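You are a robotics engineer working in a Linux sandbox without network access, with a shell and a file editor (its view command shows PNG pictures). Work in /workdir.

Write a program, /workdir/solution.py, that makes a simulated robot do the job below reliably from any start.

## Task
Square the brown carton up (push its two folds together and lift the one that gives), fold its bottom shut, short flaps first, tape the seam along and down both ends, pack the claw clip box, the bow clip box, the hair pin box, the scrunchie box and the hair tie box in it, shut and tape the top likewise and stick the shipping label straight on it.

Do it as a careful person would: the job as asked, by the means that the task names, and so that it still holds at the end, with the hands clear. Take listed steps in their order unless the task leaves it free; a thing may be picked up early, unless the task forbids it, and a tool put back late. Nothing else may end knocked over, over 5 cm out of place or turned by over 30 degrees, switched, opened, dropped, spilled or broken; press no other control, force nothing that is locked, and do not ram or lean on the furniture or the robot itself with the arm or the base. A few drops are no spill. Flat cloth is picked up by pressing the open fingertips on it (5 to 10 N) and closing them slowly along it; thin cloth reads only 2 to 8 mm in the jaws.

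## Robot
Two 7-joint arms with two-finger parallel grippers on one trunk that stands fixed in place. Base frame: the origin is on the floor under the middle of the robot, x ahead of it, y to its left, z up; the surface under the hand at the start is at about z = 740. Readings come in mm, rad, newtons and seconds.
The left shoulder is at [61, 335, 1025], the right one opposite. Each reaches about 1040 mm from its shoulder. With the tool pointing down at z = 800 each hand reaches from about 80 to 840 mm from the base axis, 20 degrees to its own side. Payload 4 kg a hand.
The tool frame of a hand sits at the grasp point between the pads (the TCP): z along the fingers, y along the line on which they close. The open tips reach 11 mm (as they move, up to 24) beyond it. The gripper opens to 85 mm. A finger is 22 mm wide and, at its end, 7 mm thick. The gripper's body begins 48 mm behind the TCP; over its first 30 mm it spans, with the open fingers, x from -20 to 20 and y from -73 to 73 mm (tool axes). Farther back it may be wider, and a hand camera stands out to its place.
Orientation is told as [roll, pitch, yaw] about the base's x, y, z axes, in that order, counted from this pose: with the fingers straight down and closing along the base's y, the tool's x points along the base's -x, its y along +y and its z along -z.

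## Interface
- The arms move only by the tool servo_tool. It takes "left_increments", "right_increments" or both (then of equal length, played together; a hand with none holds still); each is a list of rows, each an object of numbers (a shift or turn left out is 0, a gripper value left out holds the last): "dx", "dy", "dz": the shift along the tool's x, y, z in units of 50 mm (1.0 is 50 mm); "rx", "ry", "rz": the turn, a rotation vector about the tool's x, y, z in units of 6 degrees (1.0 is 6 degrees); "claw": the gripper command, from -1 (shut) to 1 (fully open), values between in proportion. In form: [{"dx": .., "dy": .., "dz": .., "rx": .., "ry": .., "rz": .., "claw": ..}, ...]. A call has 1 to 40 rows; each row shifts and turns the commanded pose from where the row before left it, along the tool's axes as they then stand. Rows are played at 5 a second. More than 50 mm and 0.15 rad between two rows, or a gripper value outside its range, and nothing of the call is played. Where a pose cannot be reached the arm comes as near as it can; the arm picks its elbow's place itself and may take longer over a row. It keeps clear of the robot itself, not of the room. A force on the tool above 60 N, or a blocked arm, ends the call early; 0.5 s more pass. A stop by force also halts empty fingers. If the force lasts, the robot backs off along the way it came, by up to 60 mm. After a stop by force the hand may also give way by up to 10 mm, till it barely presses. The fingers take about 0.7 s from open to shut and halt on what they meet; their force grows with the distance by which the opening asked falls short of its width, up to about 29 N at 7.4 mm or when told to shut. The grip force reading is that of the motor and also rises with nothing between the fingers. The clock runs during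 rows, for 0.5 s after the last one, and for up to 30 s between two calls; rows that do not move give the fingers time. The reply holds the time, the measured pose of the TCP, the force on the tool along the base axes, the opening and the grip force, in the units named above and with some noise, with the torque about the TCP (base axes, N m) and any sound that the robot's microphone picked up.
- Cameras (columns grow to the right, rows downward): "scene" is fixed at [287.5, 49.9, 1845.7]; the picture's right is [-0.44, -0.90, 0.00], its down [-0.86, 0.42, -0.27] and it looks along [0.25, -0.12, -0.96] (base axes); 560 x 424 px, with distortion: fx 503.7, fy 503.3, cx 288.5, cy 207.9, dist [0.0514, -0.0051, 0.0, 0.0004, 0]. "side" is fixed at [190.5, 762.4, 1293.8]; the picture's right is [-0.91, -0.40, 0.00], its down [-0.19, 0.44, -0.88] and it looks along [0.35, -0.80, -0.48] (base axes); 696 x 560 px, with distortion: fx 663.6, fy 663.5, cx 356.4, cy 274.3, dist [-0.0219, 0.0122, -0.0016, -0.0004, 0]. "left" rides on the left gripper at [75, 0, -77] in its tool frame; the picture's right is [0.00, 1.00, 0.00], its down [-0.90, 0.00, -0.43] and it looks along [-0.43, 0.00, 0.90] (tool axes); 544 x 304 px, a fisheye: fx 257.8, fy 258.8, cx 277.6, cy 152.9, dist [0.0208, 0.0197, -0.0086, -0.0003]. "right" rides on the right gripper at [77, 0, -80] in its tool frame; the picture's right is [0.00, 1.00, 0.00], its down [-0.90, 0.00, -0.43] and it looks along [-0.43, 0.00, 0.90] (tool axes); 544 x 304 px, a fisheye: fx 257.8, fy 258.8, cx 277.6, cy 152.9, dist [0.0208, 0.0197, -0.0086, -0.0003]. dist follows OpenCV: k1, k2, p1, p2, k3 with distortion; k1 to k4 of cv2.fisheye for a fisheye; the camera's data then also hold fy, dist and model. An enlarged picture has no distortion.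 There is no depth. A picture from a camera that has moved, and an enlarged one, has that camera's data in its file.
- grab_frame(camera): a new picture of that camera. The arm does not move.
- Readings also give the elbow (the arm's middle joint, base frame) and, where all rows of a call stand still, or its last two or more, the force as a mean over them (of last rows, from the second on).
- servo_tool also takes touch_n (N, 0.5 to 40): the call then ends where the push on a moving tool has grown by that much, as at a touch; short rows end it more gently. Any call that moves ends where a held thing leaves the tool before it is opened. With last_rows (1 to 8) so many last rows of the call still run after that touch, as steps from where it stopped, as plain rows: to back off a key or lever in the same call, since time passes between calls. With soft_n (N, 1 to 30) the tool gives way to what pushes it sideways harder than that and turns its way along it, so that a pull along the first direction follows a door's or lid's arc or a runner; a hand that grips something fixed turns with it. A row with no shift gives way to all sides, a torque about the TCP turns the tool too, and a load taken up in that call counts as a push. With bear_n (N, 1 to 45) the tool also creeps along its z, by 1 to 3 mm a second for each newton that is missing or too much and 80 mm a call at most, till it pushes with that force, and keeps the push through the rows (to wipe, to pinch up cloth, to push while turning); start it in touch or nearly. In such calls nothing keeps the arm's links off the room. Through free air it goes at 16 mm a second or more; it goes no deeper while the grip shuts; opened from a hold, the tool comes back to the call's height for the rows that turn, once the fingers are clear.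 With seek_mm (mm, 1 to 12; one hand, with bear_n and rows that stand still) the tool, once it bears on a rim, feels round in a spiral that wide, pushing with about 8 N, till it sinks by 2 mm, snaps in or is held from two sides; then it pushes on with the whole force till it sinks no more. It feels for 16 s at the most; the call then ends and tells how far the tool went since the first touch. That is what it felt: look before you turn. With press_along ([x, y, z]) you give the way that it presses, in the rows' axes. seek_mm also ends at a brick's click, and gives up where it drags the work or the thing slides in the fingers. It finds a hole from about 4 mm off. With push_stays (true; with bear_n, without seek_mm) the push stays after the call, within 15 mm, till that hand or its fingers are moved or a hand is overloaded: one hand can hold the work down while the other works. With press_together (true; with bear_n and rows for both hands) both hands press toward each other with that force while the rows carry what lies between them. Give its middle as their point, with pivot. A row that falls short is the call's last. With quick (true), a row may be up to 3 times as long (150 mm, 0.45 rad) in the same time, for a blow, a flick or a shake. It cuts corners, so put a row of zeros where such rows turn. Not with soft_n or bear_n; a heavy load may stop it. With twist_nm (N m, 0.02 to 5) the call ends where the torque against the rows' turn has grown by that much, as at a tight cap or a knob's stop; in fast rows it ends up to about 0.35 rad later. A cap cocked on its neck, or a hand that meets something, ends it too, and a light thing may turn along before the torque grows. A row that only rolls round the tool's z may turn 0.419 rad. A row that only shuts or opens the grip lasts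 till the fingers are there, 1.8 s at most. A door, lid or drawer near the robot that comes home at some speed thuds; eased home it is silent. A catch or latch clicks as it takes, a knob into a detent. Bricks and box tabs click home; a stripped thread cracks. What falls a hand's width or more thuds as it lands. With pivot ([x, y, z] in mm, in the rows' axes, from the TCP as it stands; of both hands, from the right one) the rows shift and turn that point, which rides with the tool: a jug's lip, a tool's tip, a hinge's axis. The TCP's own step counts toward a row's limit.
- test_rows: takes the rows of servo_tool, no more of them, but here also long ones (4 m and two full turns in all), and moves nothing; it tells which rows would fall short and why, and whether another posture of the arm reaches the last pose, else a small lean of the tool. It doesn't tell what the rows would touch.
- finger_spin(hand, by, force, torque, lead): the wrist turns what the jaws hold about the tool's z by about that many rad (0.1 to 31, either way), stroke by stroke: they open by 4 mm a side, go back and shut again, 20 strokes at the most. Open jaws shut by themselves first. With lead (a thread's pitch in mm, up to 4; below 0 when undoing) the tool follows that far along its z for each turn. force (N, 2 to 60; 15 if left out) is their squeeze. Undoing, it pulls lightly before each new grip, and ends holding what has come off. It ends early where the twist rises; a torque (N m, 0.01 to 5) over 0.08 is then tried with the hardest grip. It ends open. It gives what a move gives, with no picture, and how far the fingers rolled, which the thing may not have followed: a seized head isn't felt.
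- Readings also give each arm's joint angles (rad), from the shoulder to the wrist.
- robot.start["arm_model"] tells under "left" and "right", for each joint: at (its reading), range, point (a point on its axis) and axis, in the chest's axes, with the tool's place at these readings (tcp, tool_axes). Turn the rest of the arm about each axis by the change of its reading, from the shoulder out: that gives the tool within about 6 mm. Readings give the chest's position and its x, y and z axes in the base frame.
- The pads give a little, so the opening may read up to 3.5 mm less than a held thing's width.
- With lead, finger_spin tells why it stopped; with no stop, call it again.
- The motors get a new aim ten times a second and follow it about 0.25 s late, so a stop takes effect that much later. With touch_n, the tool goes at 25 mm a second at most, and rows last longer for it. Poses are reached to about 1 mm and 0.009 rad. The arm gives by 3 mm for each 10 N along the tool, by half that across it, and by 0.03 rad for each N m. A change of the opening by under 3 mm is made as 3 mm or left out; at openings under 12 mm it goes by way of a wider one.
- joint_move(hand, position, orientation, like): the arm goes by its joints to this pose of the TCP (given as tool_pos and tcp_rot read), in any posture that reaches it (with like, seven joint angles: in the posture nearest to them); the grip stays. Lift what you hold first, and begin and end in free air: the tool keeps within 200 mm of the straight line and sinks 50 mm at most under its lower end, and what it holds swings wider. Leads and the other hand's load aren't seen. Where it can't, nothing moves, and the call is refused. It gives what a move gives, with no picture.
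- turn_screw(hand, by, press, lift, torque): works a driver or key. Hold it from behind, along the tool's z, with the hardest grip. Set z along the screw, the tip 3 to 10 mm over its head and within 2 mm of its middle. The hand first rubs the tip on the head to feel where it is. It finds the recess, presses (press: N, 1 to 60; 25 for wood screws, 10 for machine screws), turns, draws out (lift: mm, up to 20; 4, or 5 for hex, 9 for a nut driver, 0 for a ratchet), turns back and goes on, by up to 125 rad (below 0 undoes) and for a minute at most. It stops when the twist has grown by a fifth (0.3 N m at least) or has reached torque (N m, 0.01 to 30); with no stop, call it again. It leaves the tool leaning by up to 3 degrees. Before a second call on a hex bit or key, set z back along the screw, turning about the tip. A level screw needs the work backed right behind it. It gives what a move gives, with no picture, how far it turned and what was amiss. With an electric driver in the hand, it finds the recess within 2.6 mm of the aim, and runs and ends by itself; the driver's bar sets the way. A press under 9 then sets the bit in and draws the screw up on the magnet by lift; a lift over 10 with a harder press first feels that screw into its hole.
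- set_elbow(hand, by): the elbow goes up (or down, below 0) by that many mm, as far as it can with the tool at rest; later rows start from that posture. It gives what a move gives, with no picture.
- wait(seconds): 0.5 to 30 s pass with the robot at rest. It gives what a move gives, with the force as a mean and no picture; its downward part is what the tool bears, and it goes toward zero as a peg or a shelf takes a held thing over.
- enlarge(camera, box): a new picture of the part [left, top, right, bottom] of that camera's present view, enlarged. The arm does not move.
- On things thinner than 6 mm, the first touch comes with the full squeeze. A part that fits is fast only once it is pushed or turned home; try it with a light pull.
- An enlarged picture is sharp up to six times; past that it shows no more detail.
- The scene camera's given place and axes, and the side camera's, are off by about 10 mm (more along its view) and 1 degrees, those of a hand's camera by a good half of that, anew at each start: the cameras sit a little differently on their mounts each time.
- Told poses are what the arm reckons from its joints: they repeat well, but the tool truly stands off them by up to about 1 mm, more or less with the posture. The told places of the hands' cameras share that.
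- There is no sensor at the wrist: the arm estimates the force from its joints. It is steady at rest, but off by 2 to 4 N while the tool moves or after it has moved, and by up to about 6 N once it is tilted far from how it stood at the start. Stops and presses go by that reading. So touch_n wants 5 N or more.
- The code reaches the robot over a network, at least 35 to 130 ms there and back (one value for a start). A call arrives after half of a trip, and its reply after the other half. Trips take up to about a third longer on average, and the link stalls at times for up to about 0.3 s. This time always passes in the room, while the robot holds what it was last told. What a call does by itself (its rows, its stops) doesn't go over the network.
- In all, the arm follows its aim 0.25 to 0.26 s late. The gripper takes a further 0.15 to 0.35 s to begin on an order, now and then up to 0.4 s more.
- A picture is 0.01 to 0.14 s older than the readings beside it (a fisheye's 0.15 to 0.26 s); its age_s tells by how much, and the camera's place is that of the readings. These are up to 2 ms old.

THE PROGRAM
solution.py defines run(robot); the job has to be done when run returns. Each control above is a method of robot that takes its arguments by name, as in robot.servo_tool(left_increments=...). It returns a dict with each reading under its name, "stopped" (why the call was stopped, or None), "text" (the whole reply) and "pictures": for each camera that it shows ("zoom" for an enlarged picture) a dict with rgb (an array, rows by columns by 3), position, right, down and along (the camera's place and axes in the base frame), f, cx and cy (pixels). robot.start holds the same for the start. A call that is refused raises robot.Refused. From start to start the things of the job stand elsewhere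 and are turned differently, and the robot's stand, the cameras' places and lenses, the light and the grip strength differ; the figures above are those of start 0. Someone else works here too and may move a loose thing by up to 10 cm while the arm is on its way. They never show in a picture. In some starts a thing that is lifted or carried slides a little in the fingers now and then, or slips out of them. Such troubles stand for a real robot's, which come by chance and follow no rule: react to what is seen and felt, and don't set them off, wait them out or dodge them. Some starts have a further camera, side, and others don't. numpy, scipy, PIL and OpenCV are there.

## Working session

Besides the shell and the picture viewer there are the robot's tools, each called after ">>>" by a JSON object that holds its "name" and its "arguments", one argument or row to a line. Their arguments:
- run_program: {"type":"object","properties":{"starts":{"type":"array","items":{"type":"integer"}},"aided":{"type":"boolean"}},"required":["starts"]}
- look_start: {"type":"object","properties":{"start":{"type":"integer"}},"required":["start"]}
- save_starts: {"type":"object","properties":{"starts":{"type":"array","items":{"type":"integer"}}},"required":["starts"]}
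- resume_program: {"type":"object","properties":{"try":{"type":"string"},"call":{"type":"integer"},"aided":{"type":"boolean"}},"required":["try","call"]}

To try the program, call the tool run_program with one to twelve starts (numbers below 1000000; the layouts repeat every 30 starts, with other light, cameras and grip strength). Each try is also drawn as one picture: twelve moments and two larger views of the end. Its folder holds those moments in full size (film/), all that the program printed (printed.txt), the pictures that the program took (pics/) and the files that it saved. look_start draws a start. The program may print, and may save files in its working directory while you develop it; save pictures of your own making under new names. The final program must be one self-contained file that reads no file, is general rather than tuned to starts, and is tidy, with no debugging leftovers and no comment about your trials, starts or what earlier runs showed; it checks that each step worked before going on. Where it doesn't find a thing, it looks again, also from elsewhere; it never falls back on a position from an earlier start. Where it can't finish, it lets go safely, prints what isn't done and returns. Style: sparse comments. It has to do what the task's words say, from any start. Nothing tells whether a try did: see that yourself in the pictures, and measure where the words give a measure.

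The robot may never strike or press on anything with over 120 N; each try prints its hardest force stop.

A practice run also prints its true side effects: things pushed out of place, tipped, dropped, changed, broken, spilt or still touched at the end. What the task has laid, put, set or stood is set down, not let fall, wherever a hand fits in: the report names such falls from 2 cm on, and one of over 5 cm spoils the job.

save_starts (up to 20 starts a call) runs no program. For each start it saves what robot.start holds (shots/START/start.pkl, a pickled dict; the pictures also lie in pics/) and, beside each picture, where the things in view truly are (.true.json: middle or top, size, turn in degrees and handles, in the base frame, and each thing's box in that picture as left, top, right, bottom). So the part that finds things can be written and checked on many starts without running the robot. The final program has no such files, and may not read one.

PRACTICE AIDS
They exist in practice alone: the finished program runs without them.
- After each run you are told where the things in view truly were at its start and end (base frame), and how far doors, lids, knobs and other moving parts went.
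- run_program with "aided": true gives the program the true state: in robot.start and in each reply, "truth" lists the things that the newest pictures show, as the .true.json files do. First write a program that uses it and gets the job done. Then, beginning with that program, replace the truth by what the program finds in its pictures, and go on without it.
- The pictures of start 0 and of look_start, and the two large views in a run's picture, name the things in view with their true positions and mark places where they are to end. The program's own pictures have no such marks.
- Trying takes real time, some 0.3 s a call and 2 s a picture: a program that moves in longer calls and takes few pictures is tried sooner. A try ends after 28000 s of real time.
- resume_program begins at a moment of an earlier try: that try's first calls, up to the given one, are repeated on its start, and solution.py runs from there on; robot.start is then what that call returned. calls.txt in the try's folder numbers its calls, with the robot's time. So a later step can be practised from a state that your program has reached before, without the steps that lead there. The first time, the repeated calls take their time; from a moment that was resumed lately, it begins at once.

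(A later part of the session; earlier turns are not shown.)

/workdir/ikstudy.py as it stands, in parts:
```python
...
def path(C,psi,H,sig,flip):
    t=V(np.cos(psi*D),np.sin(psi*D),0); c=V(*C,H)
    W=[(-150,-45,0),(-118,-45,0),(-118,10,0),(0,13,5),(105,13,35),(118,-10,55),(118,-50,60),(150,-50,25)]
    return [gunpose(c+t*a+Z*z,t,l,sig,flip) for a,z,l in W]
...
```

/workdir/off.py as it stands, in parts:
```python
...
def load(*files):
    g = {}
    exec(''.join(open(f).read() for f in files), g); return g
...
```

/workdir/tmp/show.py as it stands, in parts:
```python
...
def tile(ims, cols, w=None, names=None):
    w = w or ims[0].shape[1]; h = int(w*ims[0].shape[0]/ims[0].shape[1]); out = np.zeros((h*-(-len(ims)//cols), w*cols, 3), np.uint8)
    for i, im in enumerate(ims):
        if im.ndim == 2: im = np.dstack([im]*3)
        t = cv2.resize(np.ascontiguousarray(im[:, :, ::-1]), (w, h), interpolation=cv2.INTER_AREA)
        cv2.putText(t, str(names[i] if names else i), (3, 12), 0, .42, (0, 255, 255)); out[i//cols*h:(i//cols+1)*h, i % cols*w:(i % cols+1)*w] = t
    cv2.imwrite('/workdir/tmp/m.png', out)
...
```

>>> {"name": "run_program", "arguments": {
  "starts": [302,321,306,319,325,318,303,328,301,310]
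}}

```text
start 302: the program ran to its end; ended at 1547 s after 782 calls; force stops 0; side effects: none; picture: runs/094_start302/film.png
truly, at the start (base frame, mm): brown carton middle [441.0, -56.0, 742.0], turned -131.0 degrees; claw clip box middle [390.0, -412.0, 761.0], turned 58.0 degrees; brown carton inside top [411.0, -30.0, 818.0], turned -131.0 degrees; bow clip box middle [446.0, -331.0, 757.0], turned 53.0 degrees; hair pin box middle [445.0, -453.0, 754.0], turned 54.0 degrees; scrunchie box middle [536.0, -384.0, 761.0], turned 60.0 degrees; hair tie box middle [499.0, -487.0, 758.0], turned 57.0 degrees; shipping label middle [471.0, 407.0, 815.0], turned -112.0 degrees; brown carton left bottom flap middle [400.0, 19.0, 748.0], turned to 0.0 degrees (shut 90.0, open 0.0); brown carton front bottom flap middle [378.0, -1.0, 742.0], turned to 0.0 degrees (shut 90.0, open 0.0); brown carton left wall middle [461.0, -33.0, 748.0], turned to 2.0 degrees (shut 90.0, open 0.0); brown carton back bottom flap middle [280.0, -115.0, 751.0], turned to 0.0 degrees (shut 90.0, open 0.0); brown carton left top flap middle [522.0, -85.0, 748.0], turned to 0.0 degrees (shut 90.0, open 0.0); brown carton back wall middle [344.0, -170.0, 751.0], turned to 178.0 degrees (shut 90.0, open 0.0); brown carton front top flap middle [505.0, -110.0, 742.0], turned to 0.0 degrees (shut 90.0, open 0.0); brown carton right bottom flap middle [264.0, -141.0, 744.0], turned to -0.0 degrees (shut 90.0, open 0.0)
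truly, at the end (base frame, mm): brown carton middle [543.0, -121.0, 787.0], turned -120.0 degrees; claw clip box middle [499.0, -97.0, 761.0], turned 151.0 degrees; brown carton inside top [476.0, -83.0, 748.0], turned -120.0 degrees; bow clip box middle [502.0, -97.0, 791.0], turned 150.0 degrees; hair pin box middle [442.0, -64.0, 757.0], turned 61.0 degrees; scrunchie box middle [438.0, -61.0, 784.0], turned 61.0 degrees; hair tie box middle [479.0, -84.0, 817.0], turned 151.0 degrees; shipping label middle [439.0, -71.0, 835.0], turned -29.0 degrees; label feeder middle [503.0, 394.0, 793.0], turned -112.0 degrees; blue tape gun middle [412.0, 236.0, 769.0], turned 1.0 degrees; white order tray middle [472.0, -408.0, 747.0], turned 56.0 degrees; brown carton right top flap middle [441.0, -144.0, 829.0], turned to 89.7 degrees (shut 90.0, open 0.0); brown carton right wall middle [422.0, -178.0, 787.0], turned to 88.6 degrees (shut 90.0, open 0.0); brown carton front top flap middle [510.0, -102.0, 833.0], turned to 89.8 degrees (shut 90.0, open 0.0); brown carton back top flap middle [441.0, -67.0, 833.0], turned to 89.8 degrees (shut 90.0, open 0.0); brown carton right bottom flap middle [441.0, -144.0, 745.0], turned to 89.7 degrees (shut 90.0, open 0.0)
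truly, parts that move: brown carton left bottom flap turns from 90 (shut) to 0 (open) degrees: 0 at the start, 0 to 158.5 on the way, 89.7 at the end; brown carton front bottom flap turns from 90 (shut) to 0 (open) degrees: 0 at the start, 0 to 90.3 on the way, 90 at the end; brown carton left wall turns from 90 (shut) to 0 (open) degrees: 2 at the start, 2 to 90.6 on the way, 88.6 at the end; brown carton back bottom flap turns from 90 (shut) to 0 (open) degrees: 0 at the start, 0 to 90.3 on the way, 90 at the end; brown carton left top flap turns from 90 (shut) to 0 (open) degrees: 0 at the start, 0 to 151.1 on the way, 91.5 at the end; brown carton back wall turns from 90 (shut) to 0 (open) degrees: 178 at the start, 47.6 to 178 on the way, 91.4 at the end; brown carton front top flap turns from 90 (shut) to 0 (open) degrees: 0 at the start, -50.8 to 89.8 on the way, 89.8 at the end; brown carton right bottom flap turns from 90 (shut) to 0 (open) degrees: -0 at the start, -0 to 142.3 on the way, 89.7 at the end

start 321: the program ran to its end; ended at 1564 s after 769 calls; force stops 0; side effects: none; picture: runs/094_start321/film.png
truly, at the start (base frame, mm): brown carton middle [444.0, -20.0, 742.0], turned -58.0 degrees; claw clip box middle [395.0, -479.0, 761.0], turned 140.0 degrees; brown carton inside top [411.0, -42.0, 818.0], turned -58.0 degrees; bow clip box middle [324.0, -412.0, 757.0], turned 135.0 degrees; hair pin box middle [444.0, -432.0, 754.0], turned 136.0 degrees; scrunchie box middle [389.0, -331.0, 761.0], turned 142.0 degrees; hair tie box middle [485.0, -383.0, 758.0], turned 139.0 degrees; shipping label middle [451.0, 472.0, 815.0], turned -84.0 degrees; brown carton left wall middle [428.0, 5.0, 748.0], turned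 to 2.0 degrees (shut 90.0, open 0.0); brown carton left top flap middle [496.0, 48.0, 748.0], turned to 0.0 degrees (shut 90.0, open 0.0); brown carton front top flap middle [515.0, 24.0, 742.0], turned to 0.0 degrees (shut 90.0, open 0.0); brown carton left bottom flap middle [361.0, -38.0, 748.0], turned to 0.0 degrees (shut 90.0, open 0.0); brown carton front bottom flap middle [373.0, -65.0, 742.0], turned to 0.0 degrees (shut 90.0, open 0.0); brown carton back wall middle [524.0, -147.0, 751.0], turned to 178.0 degrees (shut 90.0, open 0.0); brown carton back top flap middle [595.0, -102.0, 751.0], turned to 0.0 degrees (shut 90.0, open 0.0); brown carton back bottom flap middle [454.0, -192.0, 751.0], turned to 0.0 degrees (shut 90.0, open 0.0)
truly, at the end (base frame, mm): brown carton middle [554.0, -79.0, 788.0], turned -124.0 degrees; claw clip box middle [512.0, -54.0, 761.0], turned 145.0 degrees; brown carton inside top [490.0, -36.0, 748.0], turned -124.0 degrees; bow clip box middle [518.0, -56.0, 790.0], turned 146.0 degrees; hair pin box middle [459.0, -17.0, 757.0], turned 56.0 degrees; scrunchie box middle [454.0, -14.0, 784.0], turned 56.0 degrees; hair tie box middle [495.0, -41.0, 817.0], turned 146.0 degrees; shipping label middle [456.0, -21.0, 835.0], turned -33.0 degrees; blue tape gun middle [390.0, 308.0, 769.0], turned -9.0 degrees; label feeder middle [484.0, 475.0, 793.0], turned -84.0 degrees; white order tray middle [404.0, -398.0, 747.0], turned 138.0 degrees; brown carton right top flap middle [450.0, -94.0, 828.0], turned to 91.2 degrees (shut 90.0, open 0.0); brown carton right wall middle [429.0, -126.0, 787.0], turned to 88.3 degrees (shut 90.0, open 0.0); brown carton left top flap middle [528.0, 19.0, 829.0], turned to 91.1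 degrees (shut 90.0, open 0.0); brown carton front top flap middle [522.0, -57.0, 833.0], turned to 90.1 degrees (shut 90.0, open 0.0); brown carton left wall middle [549.0, 51.0, 787.0], turned to 88.3 degrees (shut 90.0, open 0.0)
truly, parts that move: brown carton left wall turns from 90 (shut) to 0 (open) degrees: 2 at the start, 2 to 90.5 on the way, 88.3 at the end; brown carton left top flap turns from 90 (shut) to 0 (open) degrees: 0 at the start, 0 to 150.4 on the way, 91.1 at the end; brown carton front top flap turns from 90 (shut) to 0 (open) degrees: 0 at the start, -61.7 to 90.2 on the way, 90.1 at the end; brown carton left bottom flap turns from 90 (shut) to 0 (open) degrees: 0 at the start, 0 to 148.7 on the way, 89.7 at the end; brown carton front bottom flap turns from 90 (shut) to 0 (open) degrees: 0 at the start, 0 to 90.3 on the way, 89.9 at the end; brown carton back wall turns from 90 (shut) to 0 (open) degrees: 178 at the start, 48.1 to 178 on the way, 91.7 at the end; brown carton back top flap turns from 90 (shut) to 0 (open) degrees: 0 at the start, -50.2 to 90.2 on the way, 90.1 at the end; brown carton back bottom flap turns from 90 (shut) to 0 (open) degrees: 0 at the start, 0 to 90.4 on the way, 89.9 at the end

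start 306: the program ran to its end; ended at 1587 s after 758 calls; force stops 0; side effects: none; picture: runs/094_start306/film.png
truly, at the start (base frame, mm): brown carton middle [460.0, 4.0, 742.0], turned -62.0 degrees; claw clip box middle [459.0, -417.0, 761.0], turned 47.0 degrees; brown carton inside top [425.0, -14.0, 818.0], turned -62.0 degrees; bow clip box middle [529.0, -349.0, 757.0], turned 42.0 degrees; hair pin box middle [504.0, -468.0, 754.0], turned 43.0 degrees; scrunchie box middle [607.0, -418.0, 761.0], turned 49.0 degrees; hair tie box middle [551.0, -512.0, 758.0], turned 46.0 degrees; shipping label middle [502.0, 393.0, 815.0], turned -65.0 degrees; brown carton left bottom flap middle [376.0, -6.0, 748.0], turned to 0.0 degrees (shut 90.0, open 0.0); brown carton left wall middle [446.0, 31.0, 748.0], turned to 2.0 degrees (shut 90.0, open 0.0); brown carton front bottom flap middle [386.0, -35.0, 742.0], turned to 0.0 degrees (shut 90.0, open 0.0); brown carton left top flap middle [517.0, 68.0, 748.0], turned to 0.0 degrees (shut 90.0, open 0.0); brown carton front top flap middle [535.0, 43.0, 742.0], turned to 0.0 degrees (shut 90.0, open 0.0); white order tray middle [539.0, -430.0, 747.0], turned 45.0 degrees; brown carton back bottom flap middle [455.0, -167.0, 751.0], turned to 0.0 degrees (shut 90.0, open 0.0); brown carton back wall middle [530.0, -129.0, 751.0], turned to 178.0 degrees (shut 90.0, open 0.0)
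truly, at the end (base frame, mm): brown carton middle [563.0, -101.0, 788.0], turned -128.0 degrees; claw clip box middle [524.0, -74.0, 761.0], turned 141.0 degrees; brown carton inside top [502.0, -53.0, 748.0], turned -128.0 degrees; bow clip box middle [525.0, -75.0, 790.0], turned 141.0 degrees; hair pin box middle [469.0, -31.0, 757.0], turned 52.0 degrees; scrunchie box middle [466.0, -28.0, 784.0], turned 51.0 degrees; hair tie box middle [504.0, -58.0, 817.0], turned 142.0 degrees; shipping label middle [469.0, -37.0, 835.0], turned -39.0 degrees; blue tape gun middle [437.0, 229.0, 769.0], turned 4.0 degrees; label feeder middle [533.0, 407.0, 793.0], turned -65.0 degrees; white order tray middle [539.0, -430.0, 747.0], turned 45.0 degrees; brown carton right top flap middle [457.0, -108.0, 828.0], turned to 92.0 degrees (shut 90.0, open 0.0); brown carton right wall middle [434.0, -139.0, 787.0], turned to 87.5 degrees (shut 90.0, open 0.0); brown carton front top flap middle [533.0, -77.0, 833.0], turned to 90.1 degrees (shut 90.0, open 0.0)
truly, parts that move: brown carton left bottom flap turns from 90 (shut) to 0 (open) degrees: 0 at the start, 0 to 152.6 on the way, 89.7 at the end; brown carton left wall turns from 90 (shut) to 0 (open) degrees: 2 at the start, 2 to 91.2 on the way, 87.5 at the end; brown carton front bottom flap turns from 90 (shut) to 0 (open) degrees: 0 at the start, 0 to 90.4 on the way, 89.9 at the end; brown carton left top flap turns from 90 (shut) to 0 (open) degrees: 0 at the start, 0 to 149.3 on the way, 90.4 at the end; brown carton front top flap turns from 90 (shut) to 0 (open) degrees: 0 at the start, -50.9 to 90.1 on the way, 90.1 at the end; brown carton back bottom flap turns from 90 (shut) to 0 (open) degrees: 0 at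 the start, 0 to 90.4 on the way, 89.9 at the end; brown carton back wall turns from 90 (shut) to 0 (open) degrees: 178 at the start, 48.3 to 178 on the way, 92.5 at the end; brown carton back top flap turns from 90 (shut) to 0 (open) degrees: 0 at the start, -61.2 to 90.3 on the way, 90.1 at the end

start 319: the program ran to its end; ended at 1636 s after 794 calls; force stops 0; side effects: none; picture: runs/094_start319/film.png
truly, at the start (base frame, mm): brown carton middle [600.0, -1.0, 742.0], turned -74.0 degrees; claw clip box middle [652.0, -525.0, 761.0], turned -171.0 degrees; brown carton inside top [562.0, -12.0, 818.0], turned -74.0 degrees; bow clip box middle [554.0, -536.0, 757.0], turned -176.0 degrees; hair pin box middle [647.0, -457.0, 754.0], turned -175.0 degrees; scrunchie box middle [535.0, -433.0, 761.0], turned -169.0 degrees; hair tie box middle [637.0, -394.0, 758.0], turned -172.0 degrees; shipping label middle [606.0, 362.0, 815.0], turned -84.0 degrees; brown carton left bottom flap middle [515.0, 6.0, 748.0], turned to 0.0 degrees (shut 90.0, open 0.0); brown carton front bottom flap middle [520.0, -24.0, 742.0], turned to 0.0 degrees (shut 90.0, open 0.0); brown carton left wall middle [592.0, 28.0, 748.0], turned to 2.0 degrees (shut 90.0, open 0.0); white order tray middle [596.0, -466.0, 747.0], turned -173.0 degrees; blue tape gun middle [577.0, 221.0, 769.0], turned 1.0 degrees; brown carton left top flap middle [669.0, 50.0, 748.0], turned to 0.0 degrees (shut 90.0, open 0.0); brown carton front top flap middle [681.0, 22.0, 742.0], turned to 0.0 degrees (shut 90.0, open 0.0); brown carton back bottom flap middle [561.0, -169.0, 751.0], turned to 0.0 degrees (shut 90.0, open 0.0)
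truly, at the end (base frame, mm): brown carton middle [529.0, -141.0, 787.0], turned -129.0 degrees; claw clip box middle [489.0, -112.0, 761.0], turned -39.0 degrees; brown carton inside top [469.0, -92.0, 748.0], turned -129.0 degrees; bow clip box middle [492.0, -113.0, 791.0], turned -39.0 degrees; hair pin box middle [438.0, -71.0, 757.0], turned 51.0 degrees; scrunchie box middle [433.0, -68.0, 784.0], turned -129.0 degrees; hair tie box middle [471.0, -98.0, 817.0], turned -39.0 degrees; shipping label middle [438.0, -75.0, 835.0], turned -38.0 degrees; brown carton right top flap middle [423.0, -147.0, 829.0], turned to 89.7 degrees (shut 90.0, open 0.0); brown carton right wall middle [400.0, -178.0, 787.0], turned to 87.6 degrees (shut 90.0, open 0.0); blue tape gun middle [574.0, 221.0, 769.0], turned 1.0 degrees; brown carton front top flap middle [499.0, -116.0, 833.0], turned to 89.5 degrees (shut 90.0, open 0.0); label feeder middle [640.0, 366.0, 793.0], turned -84.0 degrees; white order tray middle [596.0, -466.0, 747.0], turned -173.0 degrees; brown carton back top flap middle [436.0, -73.0, 833.0], turned to 89.9 degrees (shut 90.0, open 0.0)
truly, parts that move: brown carton left bottom flap turns from 90 (shut) to 0 (open) degrees: 0 at the start, 0 to 161 on the way, 89.7 at the end; brown carton front bottom flap turns from 90 (shut) to 0 (open) degrees: 0 at the start, 0 to 90.3 on the way, 90 at the end; brown carton left wall turns from 90 (shut) to 0 (open) degrees: 2 at the start, 2 to 90.2 on the way, 87.6 at the end; brown carton left top flap turns from 90 (shut) to 0 (open) degrees: 0 at the start, 0 to 153.8 on the way, 93.2 at the end; brown carton front top flap turns from 90 (shut) to 0 (open) degrees: 0 at the start, -55.7 to 89.5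 on the way, 89.5 at the end; brown carton back bottom flap turns from 90 (shut) to 0 (open) degrees: 0 at the start, 0 to 90.1 on the way, 90 at the end; brown carton back wall turns from 90 (shut) to 0 (open) degrees: 178 at the start, 48 to 178 on the way, 92.4 at the end; brown carton back top flap turns from 90 (shut) to 0 (open) degrees: 0 at the start, -56.1 to 90 on the way, 89.9 at the end

start 325: the program ran to its end; ended at 1587 s after 788 calls; force stops 0; side effects: none; picture: runs/094_start325/film.png
truly, at the start (base frame, mm): brown carton middle [538.0, -64.0, 742.0], turned -62.0 degrees; claw clip box middle [738.0, -459.0, 761.0], turned -73.0 degrees; brown carton inside top [503.0, -82.0, 818.0], turned -62.0 degrees; bow clip box middle [761.0, -554.0, 757.0], turned -78.0 degrees; hair pin box middle [671.0, -472.0, 754.0], turned -77.0 degrees; scrunchie box middle [662.0, -586.0, 761.0], turned -71.0 degrees; hair tie box middle [610.0, -490.0, 758.0], turned -74.0 degrees; shipping label middle [575.0, 288.0, 815.0], turned -102.0 degrees; brown carton left wall middle [524.0, -37.0, 748.0], turned to 2.0 degrees (shut 90.0, open 0.0); brown carton left top flap middle [594.0, 0.0, 748.0], turned to 0.0 degrees (shut 90.0, open 0.0); brown carton front top flap middle [612.0, -24.0, 742.0], turned to 0.0 degrees (shut 90.0, open 0.0); brown carton back bottom flap middle [534.0, -235.0, 751.0], turned to 0.0 degrees (shut 90.0, open 0.0); blue tape gun middle [567.0, 136.0, 769.0], turned 0.0 degrees; brown carton left bottom flap middle [453.0, -74.0, 748.0], turned to 0.0 degrees (shut 90.0, open 0.0); white order tray middle [687.0, -522.0, 747.0], turned -75.0 degrees; brown carton front bottom flap middle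 [464.0, -103.0, 742.0], turned to 0.0 degrees (shut 90.0, open 0.0)
truly, at the end (base frame, mm): brown carton middle [552.0, -187.0, 787.0], turned -120.0 degrees; claw clip box middle [511.0, -168.0, 760.0], turned -31.0 degrees; brown carton inside top [486.0, -148.0, 748.0], turned -120.0 degrees; bow clip box middle [513.0, -168.0, 790.0], turned -31.0 degrees; hair pin box middle [456.0, -138.0, 757.0], turned -120.0 degrees; scrunchie box middle [450.0, -133.0, 784.0], turned -31.0 degrees; hair tie box middle [488.0, -154.0, 817.0], turned -30.0 degrees; shipping label middle [447.0, -136.0, 835.0], turned -29.0 degrees; brown carton right top flap middle [449.0, -209.0, 828.0], turned to 92.2 degrees (shut 90.0, open 0.0); brown carton right wall middle [431.0, -243.0, 787.0], turned to 87.7 degrees (shut 90.0, open 0.0); brown carton front top flap middle [519.0, -168.0, 833.0], turned to 90.2 degrees (shut 90.0, open 0.0); brown carton back top flap middle [450.0, -134.0, 833.0], turned to 90.2 degrees (shut 90.0, open 0.0); label feeder middle [608.0, 281.0, 793.0], turned -102.0 degrees; blue tape gun middle [574.0, 141.0, 769.0], turned 0.0 degrees; brown carton left top flap middle [521.0, -92.0, 829.0], turned to 91.0 degrees (shut 90.0, open 0.0); brown carton back wall middle [417.0, -114.0, 788.0], turned to 92.3 degrees (shut 90.0, open 0.0)
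truly, parts that move: brown carton left wall turns from 90 (shut) to 0 (open) degrees: 2 at the start, 2 to 91 on the way, 87.7 at the end; brown carton left top flap turns from 90 (shut) to 0 (open) degrees: 0 at the start, 0 to 150.3 on the way, 91 at the end; brown carton front top flap turns from 90 (shut) to 0 (open) degrees: 0 at the start, -49 to 90.3 on the way, 90.2 at the end; brown carton back bottom flap turns from 90 (shut) to 0 (open) degrees: 0 at the start, 0 to 90.3 on the way, 89.9 at the end; brown carton left bottom flap turns from 90 (shut) to 0 (open) degrees: 0 at the start, 0 to 148.6 on the way, 89.7 at the end; brown carton front bottom flap turns from 90 (shut) to 0 (open) degrees: 0 at the start, 0 to 90.4 on the way, 89.9 at the end; brown carton back wall turns from 90 (shut) to 0 (open) degrees: 178 at the start, 47.1 to 178 on the way, 92.3 at the end; brown carton back top flap turns from 90 (shut) to 0 (open) degrees: 0 at the start, -60.7 to 90.4 on the way, 90.2 at the end
pack: the hair pin box is not where it was

start 318: the program ran to its end; ended at 1616 s after 803 calls; force stops 0; side effects: none; picture: runs/094_start318/film.png
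truly, at the start (base frame, mm): brown carton middle [616.0, 81.0, 742.0], turned -127.0 degrees; claw clip box middle [463.0, -416.0, 761.0], turned 88.0 degrees; brown carton inside top [584.0, 105.0, 818.0], turned -127.0 degrees; bow clip box middle [471.0, -318.0, 757.0], turned 83.0 degrees; hair pin box middle [530.0, -424.0, 754.0], turned 84.0 degrees; scrunchie box middle [575.0, -319.0, 761.0], turned 90.0 degrees; hair tie box middle [594.0, -426.0, 758.0], turned 87.0 degrees; shipping label middle [604.0, 439.0, 815.0], turned -98.0 degrees; brown carton left bottom flap middle [571.0, 153.0, 748.0], turned to 0.0 degrees (shut 90.0, open 0.0); brown carton front bottom flap middle [549.0, 132.0, 742.0], turned to 0.0 degrees (shut 90.0, open 0.0); brown carton left wall middle [634.0, 105.0, 748.0], turned to 2.0 degrees (shut 90.0, open 0.0); blue tape gun middle [551.0, 283.0, 769.0], turned -1.0 degrees; brown carton back bottom flap middle [458.0, 12.0, 751.0], turned to 0.0 degrees (shut 90.0, open 0.0); white order tray middle [532.0, -372.0, 747.0], turned 86.0 degrees; brown carton back wall middle [525.0, -38.0, 751.0], turned to 178.0 degrees (shut 90.0, open 0.0); brown carton right bottom flap middle [443.0, -14.0, 744.0], turned to -0.0 degrees (shut 90.0, open 0.0)
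truly, at the end (base frame, mm): brown carton middle [559.0, -85.0, 788.0], turned -136.0 degrees; claw clip box middle [525.0, -51.0, 761.0], turned 134.0 degrees; brown carton inside top [506.0, -30.0, 748.0], turned -136.0 degrees; bow clip box middle [527.0, -54.0, 790.0], turned 134.0 degrees; hair pin box middle [476.0, -1.0, 757.0], turned 44.0 degrees; scrunchie box middle [476.0, 0.0, 784.0], turned 134.0 degrees; hair tie box middle [508.0, -33.0, 817.0], turned -45.0 degrees; shipping label middle [475.0, -11.0, 835.0], turned -45.0 degrees; blue tape gun middle [542.0, 283.0, 769.0], turned 0.0 degrees; white order tray middle [532.0, -372.0, 747.0], turned 86.0 degrees; brown carton right top flap middle [454.0, -79.0, 827.0], turned to 93.0 degrees (shut 90.0, open 0.0); label feeder middle [638.0, 434.0, 793.0], turned -98.0 degrees; brown carton right wall middle [428.0, -106.0, 787.0], turned to 88.1 degrees (shut 90.0, open 0.0); brown carton front top flap middle [533.0, -58.0, 833.0], turned to 90.2 degrees (shut 90.0, open 0.0); brown carton back top flap middle [476.0, -5.0, 833.0], turned to 90.2 degrees (shut 90.0, open 0.0); brown carton left top flap middle [554.0, 15.0, 828.0], turned to 91.5 degrees (shut 90.0, open 0.0)
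truly, parts that move: brown carton left bottom flap turns from 90 (shut) to 0 (open) degrees: 0 at the start, 0 to 156.2 on the way, 89.7 at the end; brown carton front bottom flap turns from 90 (shut) to 0 (open) degrees: 0 at the start, 0 to 90.3 on the way, 89.9 at the end; brown carton left wall turns from 90 (shut) to 0 (open) degrees: 2 at the start, 2 to 90.7 on the way, 88.1 at the end; brown carton back bottom flap turns from 90 (shut) to 0 (open) degrees: 0 at the start, 0 to 90.3 on the way, 89.9 at the end; brown carton back wall turns from 90 (shut) to 0 (open) degrees: 178 at the start, 48 to 178 on the way, 91.9 at the end; brown carton right bottom flap turns from 90 (shut) to 0 (open) degrees: -0 at the start, -0 to 148.4 on the way, 89.7 at the end; brown carton left top flap turns from 90 (shut) to 0 (open) degrees: 0 at the start, 0 to 151 on the way, 91.5 at the end; brown carton right wall turns from 90 (shut) to 0 (open) degrees: 2 at the start, 2 to 132 on the way, 88.1 at the end
turn_to: the left arm has no clear way

start 303: the program ran to its end; ended at 1605 s after 773 calls; force stops 0; side effects: none; picture: runs/094_start303/film.png
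truly, at the start (base frame, mm): brown carton middle [474.0, -54.0, 742.0], turned -96.0 degrees; claw clip box middle [339.0, -457.0, 761.0], turned 77.0 degrees; brown carton inside top [435.0, -50.0, 818.0], turned -96.0 degrees; bow clip box middle [367.0, -363.0, 757.0], turned 72.0 degrees; hair pin box middle [404.0, -479.0, 754.0], turned 73.0 degrees; scrunchie box middle [469.0, -384.0, 761.0], turned 79.0 degrees; hair tie box middle [466.0, -494.0, 758.0], turned 76.0 degrees; shipping label middle [509.0, 334.0, 815.0], turned -81.0 degrees; white order tray middle [416.0, -428.0, 747.0], turned 75.0 degrees; brown carton left bottom flap middle [398.0, -16.0, 748.0], turned to 0.0 degrees (shut 90.0, open 0.0); brown carton right top flap middle [536.0, -241.0, 744.0], turned to -0.0 degrees (shut 90.0, open 0.0); brown carton front bottom flap middle [391.0, -46.0, 742.0], turned to 0.0 degrees (shut 90.0, open 0.0); brown carton left wall middle [477.0, -24.0, 748.0], turned to 2.0 degrees (shut 90.0, open 0.0); brown carton right wall middle [457.0, -233.0, 744.0], turned to 2.0 degrees (shut 90.0, open 0.0); brown carton back top flap middle [543.0, -211.0, 751.0], turned to 0.0 degrees (shut 90.0, open 0.0); brown carton back wall middle [460.0, -203.0, 751.0], turned to 178.0 degrees (shut 90.0, open 0.0)
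truly, at the end (base frame, mm): brown carton middle [554.0, -169.0, 787.0], turned -124.0 degrees; claw clip box middle [512.0, -146.0, 761.0], turned 147.0 degrees; brown carton inside top [490.0, -127.0, 748.0], turned -124.0 degrees; bow clip box middle [514.0, -146.0, 790.0], turned 147.0 degrees; hair pin box middle [456.0, -109.0, 757.0], turned -124.0 degrees; scrunchie box middle [452.0, -107.0, 784.0], turned -34.0 degrees; hair tie box middle [496.0, -135.0, 817.0], turned 147.0 degrees; shipping label middle [459.0, -115.0, 835.0], turned -33.0 degrees; label feeder middle [543.0, 339.0, 793.0], turned -80.0 degrees; brown carton right top flap middle [449.0, -185.0, 829.0], turned to 89.8 degrees (shut 90.0, open 0.0); white order tray middle [416.0, -429.0, 747.0], turned 75.0 degrees; brown carton right wall middle [429.0, -218.0, 787.0], turned to 87.7 degrees (shut 90.0, open 0.0); blue tape gun middle [477.0, 182.0, 769.0], turned 2.0 degrees; brown carton front top flap middle [522.0, -148.0, 833.0], turned to 90.1 degrees (shut 90.0, open 0.0); brown carton back top flap middle [455.0, -110.0, 833.0], turned to 90.1 degrees (shut 90.0, open 0.0); brown carton right bottom flap middle [449.0, -185.0, 745.0], turned to 89.7 degrees (shut 90.0, open 0.0)
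truly, parts that move: brown carton left bottom flap turns from 90 (shut) to 0 (open) degrees: 0 at the start, 0 to 145.6 on the way, 89.7 at the end; brown carton right top flap turns from 90 (shut) to 0 (open) degrees: -0 at the start, -0 to 146.9 on the way, 89.8 at the end; brown carton front bottom flap turns from 90 (shut) to 0 (open) degrees: 0 at the start, 0 to 90.3 on the way, 90 at the end; brown carton left wall turns from 90 (shut) to 0 (open) degrees: 2 at the start, 2 to 90.3 on the way, 87.7 at the end; brown carton right wall turns from 90 (shut) to 0 (open) degrees: 2 at the start, 2 to 132 on the way, 87.7 at the end; brown carton back top flap turns from 90 (shut) to 0 (open) degrees: 0 at the start, -59.1 to 90.2 on the way, 90.1 at the end; brown carton back wall turns from 90 (shut) to 0 (open) degrees: 178 at the start, 48 to 178 on the way, 92.3 at the end; brown carton left top flap turns from 90 (shut) to 0 (open) degrees: 0 at the start, 0 to 155.1 on the way, 94 at the end

start 328: the program ran to its end; ended at 1607 s after 806 calls; force stops 0; side effects: none; picture: runs/094_start328/film.png
truly, at the start (base frame, mm): brown carton middle [463.0, 78.0, 742.0], turned -111.0 degrees; claw clip box middle [361.0, -255.0, 761.0], turned 10.0 degrees; brown carton inside top [426.0, 92.0, 818.0], turned -111.0 degrees; bow clip box middle [458.0, -243.0, 757.0], turned 5.0 degrees; hair pin box middle [366.0, -323.0, 754.0], turned 6.0 degrees; scrunchie box middle [478.0, -346.0, 761.0], turned 12.0 degrees; hair tie box middle [377.0, -386.0, 758.0], turned 9.0 degrees; shipping label middle [487.0, 503.0, 815.0], turned -102.0 degrees; white order tray middle [417.0, -314.0, 747.0], turned 8.0 degrees; brown carton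 left wall middle [473.0, 106.0, 748.0], turned to 2.0 degrees (shut 90.0, open 0.0); blue tape gun middle [458.0, 332.0, 769.0], turned 1.0 degrees; brown carton left top flap middle [548.0, 78.0, 748.0], turned to 0.0 degrees (shut 90.0, open 0.0); brown carton left bottom flap middle [399.0, 134.0, 748.0], turned to 0.0 degrees (shut 90.0, open 0.0); brown carton right top flap middle [474.0, -119.0, 744.0], turned to -0.0 degrees (shut 90.0, open 0.0); brown carton front top flap middle [541.0, 48.0, 742.0], turned to 0.0 degrees (shut 90.0, open 0.0); brown carton front bottom flap middle [384.0, 108.0, 742.0], turned to 0.0 degrees (shut 90.0, open 0.0)
truly, at the end (base frame, mm): brown carton middle [550.0, -57.0, 788.0], turned -133.0 degrees; claw clip box middle [512.0, -26.0, 761.0], turned 137.0 degrees; brown carton inside top [493.0, -5.0, 748.0], turned -133.0 degrees; bow clip box middle [513.0, -27.0, 790.0], turned 137.0 degrees; hair pin box middle [462.0, 20.0, 757.0], turned 48.0 degrees; scrunchie box middle [458.0, 22.0, 784.0], turned 47.0 degrees; hair tie box middle [493.0, -10.0, 817.0], turned 137.0 degrees; shipping label middle [461.0, 14.0, 835.0], turned -42.0 degrees; blue tape gun middle [448.0, 324.0, 769.0], turned 2.0 degrees; white order tray middle [417.0, -314.0, 747.0], turned 8.0 degrees; label feeder middle [520.0, 496.0, 793.0], turned -102.0 degrees; brown carton right top flap middle [443.0, -57.0, 828.0], turned to 91.6 degrees (shut 90.0, open 0.0); brown carton right wall middle [419.0, -86.0, 787.0], turned to 87.5 degrees (shut 90.0, open 0.0); brown carton left top flap middle [539.0, 43.0, 828.0], turned to 91.8 degrees (shut 90.0, open 0.0); brown carton front top flap middle [522.0, -31.0, 833.0], turned to 90.2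 degrees (shut 90.0, open 0.0); brown carton back top flap middle [460.0, 17.0, 833.0], turned to 90.2 degrees (shut 90.0, open 0.0)
truly, parts that move: brown carton left wall turns from 90 (shut) to 0 (open) degrees: 2 at the start, 2 to 91 on the way, 87.5 at the end; brown carton left top flap turns from 90 (shut) to 0 (open) degrees: 0 at the start, 0 to 151.5 on the way, 91.8 at the end; brown carton left bottom flap turns from 90 (shut) to 0 (open) degrees: 0 at the start, 0 to 151.3 on the way, 89.7 at the end; brown carton right top flap turns from 90 (shut) to 0 (open) degrees: -0 at the start, -0 to 151.1 on the way, 91.6 at the end; brown carton front top flap turns from 90 (shut) to 0 (open) degrees: 0 at the start, -50.2 to 90.3 on the way, 90.2 at the end; brown carton front bottom flap turns from 90 (shut) to 0 (open) degrees: 0 at the start, 0 to 90.2 on the way, 89.9 at the end; brown carton back top flap turns from 90 (shut) to 0 (open) degrees: 0 at the start, -57.5 to 90.3 on the way, 90.2 at the end; brown carton right wall turns from 90 (shut) to 0 (open) degrees: 2 at the start, 2 to 131.6 on the way, 87.5 at the end

start 301: the program ran to its end; ended at 1614 s after 795 calls; force stops 0; side effects: none; picture: runs/094_start301/film.png
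truly, at the start (base frame, mm): brown carton middle [383.0, -13.0, 742.0], turned -76.0 degrees; claw clip box middle [395.0, -437.0, 761.0], turned 43.0 degrees; brown carton inside top [345.0, -22.0, 818.0], turned -76.0 degrees; bow clip box middle [470.0, -375.0, 757.0], turned 38.0 degrees; hair pin box middle [436.0, -491.0, 754.0], turned 39.0 degrees; scrunchie box middle [543.0, -449.0, 761.0], turned 45.0 degrees; hair tie box middle [480.0, -538.0, 758.0], turned 42.0 degrees; shipping label middle [467.0, 376.0, 815.0], turned -100.0 degrees; brown carton left wall middle [376.0, 16.0, 748.0], turned to 2.0 degrees (shut 90.0, open 0.0); brown carton left top flap middle [454.0, 35.0, 748.0], turned to 0.0 degrees (shut 90.0, open 0.0); brown carton left bottom flap middle [298.0, -3.0, 748.0], turned to 0.0 degrees (shut 90.0, open 0.0); brown carton front top flap middle [464.0, 7.0, 742.0], turned to 0.0 degrees (shut 90.0, open 0.0); brown carton front bottom flap middle [302.0, -33.0, 742.0], turned to 0.0 degrees (shut 90.0, open 0.0); blue tape gun middle [414.0, 195.0, 769.0], turned -6.0 degrees; brown carton back wall middle [419.0, -159.0, 751.0], turned to 178.0 degrees (shut 90.0, open 0.0); white order tray middle [474.0, -456.0, 747.0], turned 41.0 degrees
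truly, at the end (base frame, mm): brown carton middle [541.0, -170.0, 787.0], turned -120.0 degrees; claw clip box middle [499.0, -148.0, 761.0], turned 149.0 degrees; brown carton inside top [475.0, -131.0, 748.0], turned -120.0 degrees; bow clip box middle [501.0, -150.0, 790.0], turned 150.0 degrees; scrunchie box middle [433.0, -111.0, 784.0], turned 60.0 degrees; shipping label middle [439.0, -118.0, 835.0], turned -30.0 degrees; label feeder middle [501.0, 371.0, 793.0], turned -100.0 degrees; brown carton right top flap middle [438.0, -191.0, 829.0], turned to 89.7 degrees (shut 90.0, open 0.0); brown carton right wall middle [420.0, -224.0, 787.0], turned to 88.7 degrees (shut 90.0, open 0.0); blue tape gun middle [413.0, 198.0, 769.0], turned -5.0 degrees; white order tray middle [474.0, -456.0, 747.0], turned 41.0 degrees; brown carton front top flap middle [508.0, -150.0, 833.0], turned to 89.8 degrees (shut 90.0, open 0.0); brown carton back top flap middle [440.0, -114.0, 833.0], turned to 89.9 degrees (shut 90.0, open 0.0); brown carton right bottom flap middle [439.0, -191.0, 745.0], turned to 89.7 degrees (shut 90.0, open 0.0); brown carton left top flap middle [509.0, -73.0, 825.0], turned to 95.9 degrees (shut 90.0, open 0.0); brown carton back wall middle [407.0, -95.0, 787.0], turned to 91.3 degrees (shut 90.0, open 0.0)
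truly, parts that move: brown carton left wall turns from 90 (shut) to 0 (open) degrees: 2 at the start, 2 to 90.8 on the way, 88.7 at the end; brown carton left top flap turns from 90 (shut) to 0 (open) degrees: 0 at the start, 0 to 158 on the way, 95.9 at the end; brown carton left bottom flap turns from 90 (shut) to 0 (open) degrees: 0 at the start, 0 to 151.4 on the way, 89.7 at the end; brown carton front top flap turns from 90 (shut) to 0 (open) degrees: 0 at the start, -57.3 to 89.8 on the way, 89.8 at the end; brown carton front bottom flap turns from 90 (shut) to 0 (open) degrees: 0 at the start, 0 to 90.4 on the way, 90 at the end; brown carton back wall turns from 90 (shut) to 0 (open) degrees: 178 at the start, 47.7 to 178 on the way, 91.3 at the end; brown carton back top flap turns from 90 (shut) to 0 (open) degrees: 0 at the start, -54 to 90 on the way, 89.9 at the end; brown carton right wall turns from 90 (shut) to 0 (open) degrees: 2 at the start, 2 to 132.3 on the way, 88.7 at the end

start 310: the program ran to its end; ended at 1705 s after 810 calls; force stops 0; side effects: none; picture: runs/094_start310/film.png
truly, at the start (base frame, mm): brown carton middle [471.0, 47.0, 742.0], turned -99.0 degrees; claw clip box middle [464.0, -434.0, 761.0], turned 78.0 degrees; brown carton inside top [432.0, 54.0, 818.0], turned -99.0 degrees; bow clip box middle [489.0, -339.0, 757.0], turned 73.0 degrees; hair pin box middle [529.0, -454.0, 754.0], turned 74.0 degrees; scrunchie box middle [591.0, -358.0, 761.0], turned 80.0 degrees; hair tie box middle [591.0, -467.0, 758.0], turned 77.0 degrees; shipping label middle [502.0, 423.0, 815.0], turned -105.0 degrees; brown carton left wall middle [476.0, 77.0, 748.0], turned to 2.0 degrees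 (shut 90.0, open 0.0); white order tray middle [539.0, -403.0, 747.0], turned 76.0 degrees; brown carton left bottom flap middle [397.0, 90.0, 748.0], turned to 0.0 degrees (shut 90.0, open 0.0); brown carton front bottom flap middle [389.0, 61.0, 742.0], turned to 0.0 degrees (shut 90.0, open 0.0); brown carton left top flap middle [555.0, 64.0, 748.0], turned to 0.0 degrees (shut 90.0, open 0.0); brown carton front top flap middle [554.0, 34.0, 742.0], turned to 0.0 degrees (shut 90.0, open 0.0); brown carton back wall middle [447.0, -101.0, 751.0], turned to 178.0 degrees (shut 90.0, open 0.0); brown carton back bottom flap middle [365.0, -87.0, 751.0], turned to 0.0 degrees (shut 90.0, open 0.0)
truly, at the end (base frame, mm): brown carton middle [546.0, -119.0, 788.0], turned -137.0 degrees; claw clip box middle [512.0, -84.0, 761.0], turned 133.0 degrees; brown carton inside top [493.0, -63.0, 748.0], turned -137.0 degrees; bow clip box middle [514.0, -87.0, 790.0], turned 133.0 degrees; hair pin box middle [464.0, -35.0, 757.0], turned 44.0 degrees; scrunchie box middle [462.0, -32.0, 784.0], turned 44.0 degrees; hair tie box middle [495.0, -69.0, 817.0], turned 134.0 degrees; shipping label middle [463.0, -40.0, 835.0], turned -46.0 degrees; label feeder middle [535.0, 414.0, 793.0], turned -105.0 degrees; blue tape gun middle [476.0, 241.0, 769.0], turned 1.0 degrees; white order tray middle [539.0, -403.0, 747.0], turned 76.0 degrees; brown carton right top flap middle [441.0, -111.0, 829.0], turned to 90.9 degrees (shut 90.0, open 0.0); brown carton right wall middle [414.0, -137.0, 787.0], turned to 88.9 degrees (shut 90.0, open 0.0); brown carton front top flap middle [519.0, -91.0, 833.0], turned to 90.1 degrees (shut 90.0, open 0.0)
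truly, parts that move: brown carton left wall turns from 90 (shut) to 0 (open) degrees: 2 at the start, 2 to 91.1 on the way, 88.9 at the end; brown carton left bottom flap turns from 90 (shut) to 0 (open) degrees: 0 at the start, 0 to 142.9 on the way, 89.7 at the end; brown carton front bottom flap turns from 90 (shut) to 0 (open) degrees: 0 at the start, 0 to 90.3 on the way, 89.9 at the end; brown carton left top flap turns from 90 (shut) to 0 (open) degrees: 0 at the start, 0 to 151.3 on the way, 91.6 at the end; brown carton front top flap turns from 90 (shut) to 0 (open) degrees: 0 at the start, -59.5 to 90.2 on the way, 90.1 at the end; brown carton back wall turns from 90 (shut) to 0 (open) degrees: 178 at the start, 47.3 to 178 on the way, 91.1 at the end; brown carton back bottom flap turns from 90 (shut) to 0 (open) degrees: 0 at the start, 0 to 90.3 on the way, 89.9 at the end; brown carton back top flap turns from 90 (shut) to 0 (open) degrees: 0 at the start, -47 to 90.2 on the way, 90.1 at the end
```

```bash
cd /workdir && ls runs/094_start302/pics | tail -4 && head -c 600 runs/094_start302/pics/$(ls runs/094_start302/pics | grep json | tail -1); echo; cat tmp/show.py | head -30; cat runs/094_start3*/printed.txt | cut -c1-200
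```

```text
812_right.json
812_right.png
839_left.json
839_left.png
{"position": [476.0, -86.2, 1157.7], "right": [-0.488, -0.8728, -0.0054], "down": [-0.8728, 0.488, 0.0008], "along": [0.0019, 0.005, -1.0], "f": 257.8, "cx": 277.6, "cy": 152.9, "fy": 258.8, "dist": [0.0208, 0.0197, -0.0086, -0.0003], "model": "fisheye", "age_s": 0.221}
import pickle, sys, cv2, numpy as np, glob
def tile(ims, cols, w=None, names=None):
    w = w or ims[0].shape[1]; h = int(w*ims[0].shape[0]/ims[0].shape[1]); out = np.zeros((h*-(-len(ims)//cols), w*cols, 3), np.uint8)
    for i, im in enumerate(ims):
        if im.ndim == 2: im = np.dstack([im]*3)
        t = cv2.resize(np.ascontiguousarray(im[:, :, ::-1]), (w, h), interpolation=cv2.INTER_AREA)
        cv2.putText(t, str(names[i] if names else i), (3, 12), 0, .42, (0, 255, 255)); out[i//cols*h:(i//cols+1)*h, i % cols*w:(i % cols+1)*w] = t
    cv2.imwrite('/workdir/tmp/m.png', out)
def data(run): return pickle.load(open(glob.glob('/workdir/runs/%s*/data.pkl' % run)[0], 'rb'))
if __name__ == '__main__':
    D = data(sys.argv[1]); idx = eval(sys.argv[2]) if len(sys.argv) > 2 else range(len(D)); idx = [i for i in idx if i < len(D)]
    tile([D[i]['pic']['rgb'] for i in idx], int(sys.argv[3]) if len(sys.argv) > 3 else 6, int(sys.argv[4]) if len(sys.argv) > 4 else 320, ['%d %s %s' % (i, D[i]['tag'], D[i]['hand'][0]) for i in idx])
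turn_to: the left arm has no clear way
pack: the hair pin box is not where it was
```

```bash
cd /workdir && cat > tmp/v.py <<'EOF'
import sys, glob, json, cv2, numpy as np; sys.path.insert(0,'tmp')
from show import tile
ims=[]; names=[]
def crop(f,w=230,h=180):
    im=cv2.imread(f[:-4]+'png')[:,:,::-1]; j=json.load(open(f)); x,y=int(j['cx']),int(j['cy'])
    im=im[y-h//2:y+h//2,x-w//2:x+w//2].astype(float); return np.uint8(np.clip(im*200/np.percentile(im,97),0,255))
for d in sorted(x for a in sys.argv[1:] for x in glob.glob('runs/%s*'%a)):
    F=sorted((f for f in glob.glob(d+'/pics/*.json') if 'true' not in f and ('left' in f or 'right' in f)), key=lambda f:int(f.split('/')[-1].split('_')[0])); J=[json.load(open(f)) for f in F]
    ends=[i for i,j in enumerate(J[:-1]) if all(abs(J[k]['along'][2]+.769)<.015 for k in (i,i+1)) and 'left' in F[i] and 'right' in F[i+1]]
    for z,tag in ((1058,'bottom'),(984,'top')):
        e=[i for i in ends if abs(J[i]['position'][2]-z)<10]
        for k,n in ((-1,'%s %s x%d'%(d[-3:],tag,len(e))),(0,''),(1,'')):
            ims.append(crop(F[e[-1]+k]) if e else np.zeros((180,230,3),np.uint8)); names.append(n)
    ims.append(crop(F[-1])); names.append('end')
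tile(ims,7,170,names)
EOF
python3 tmp/v.py 094
```

```text
(no output)
```

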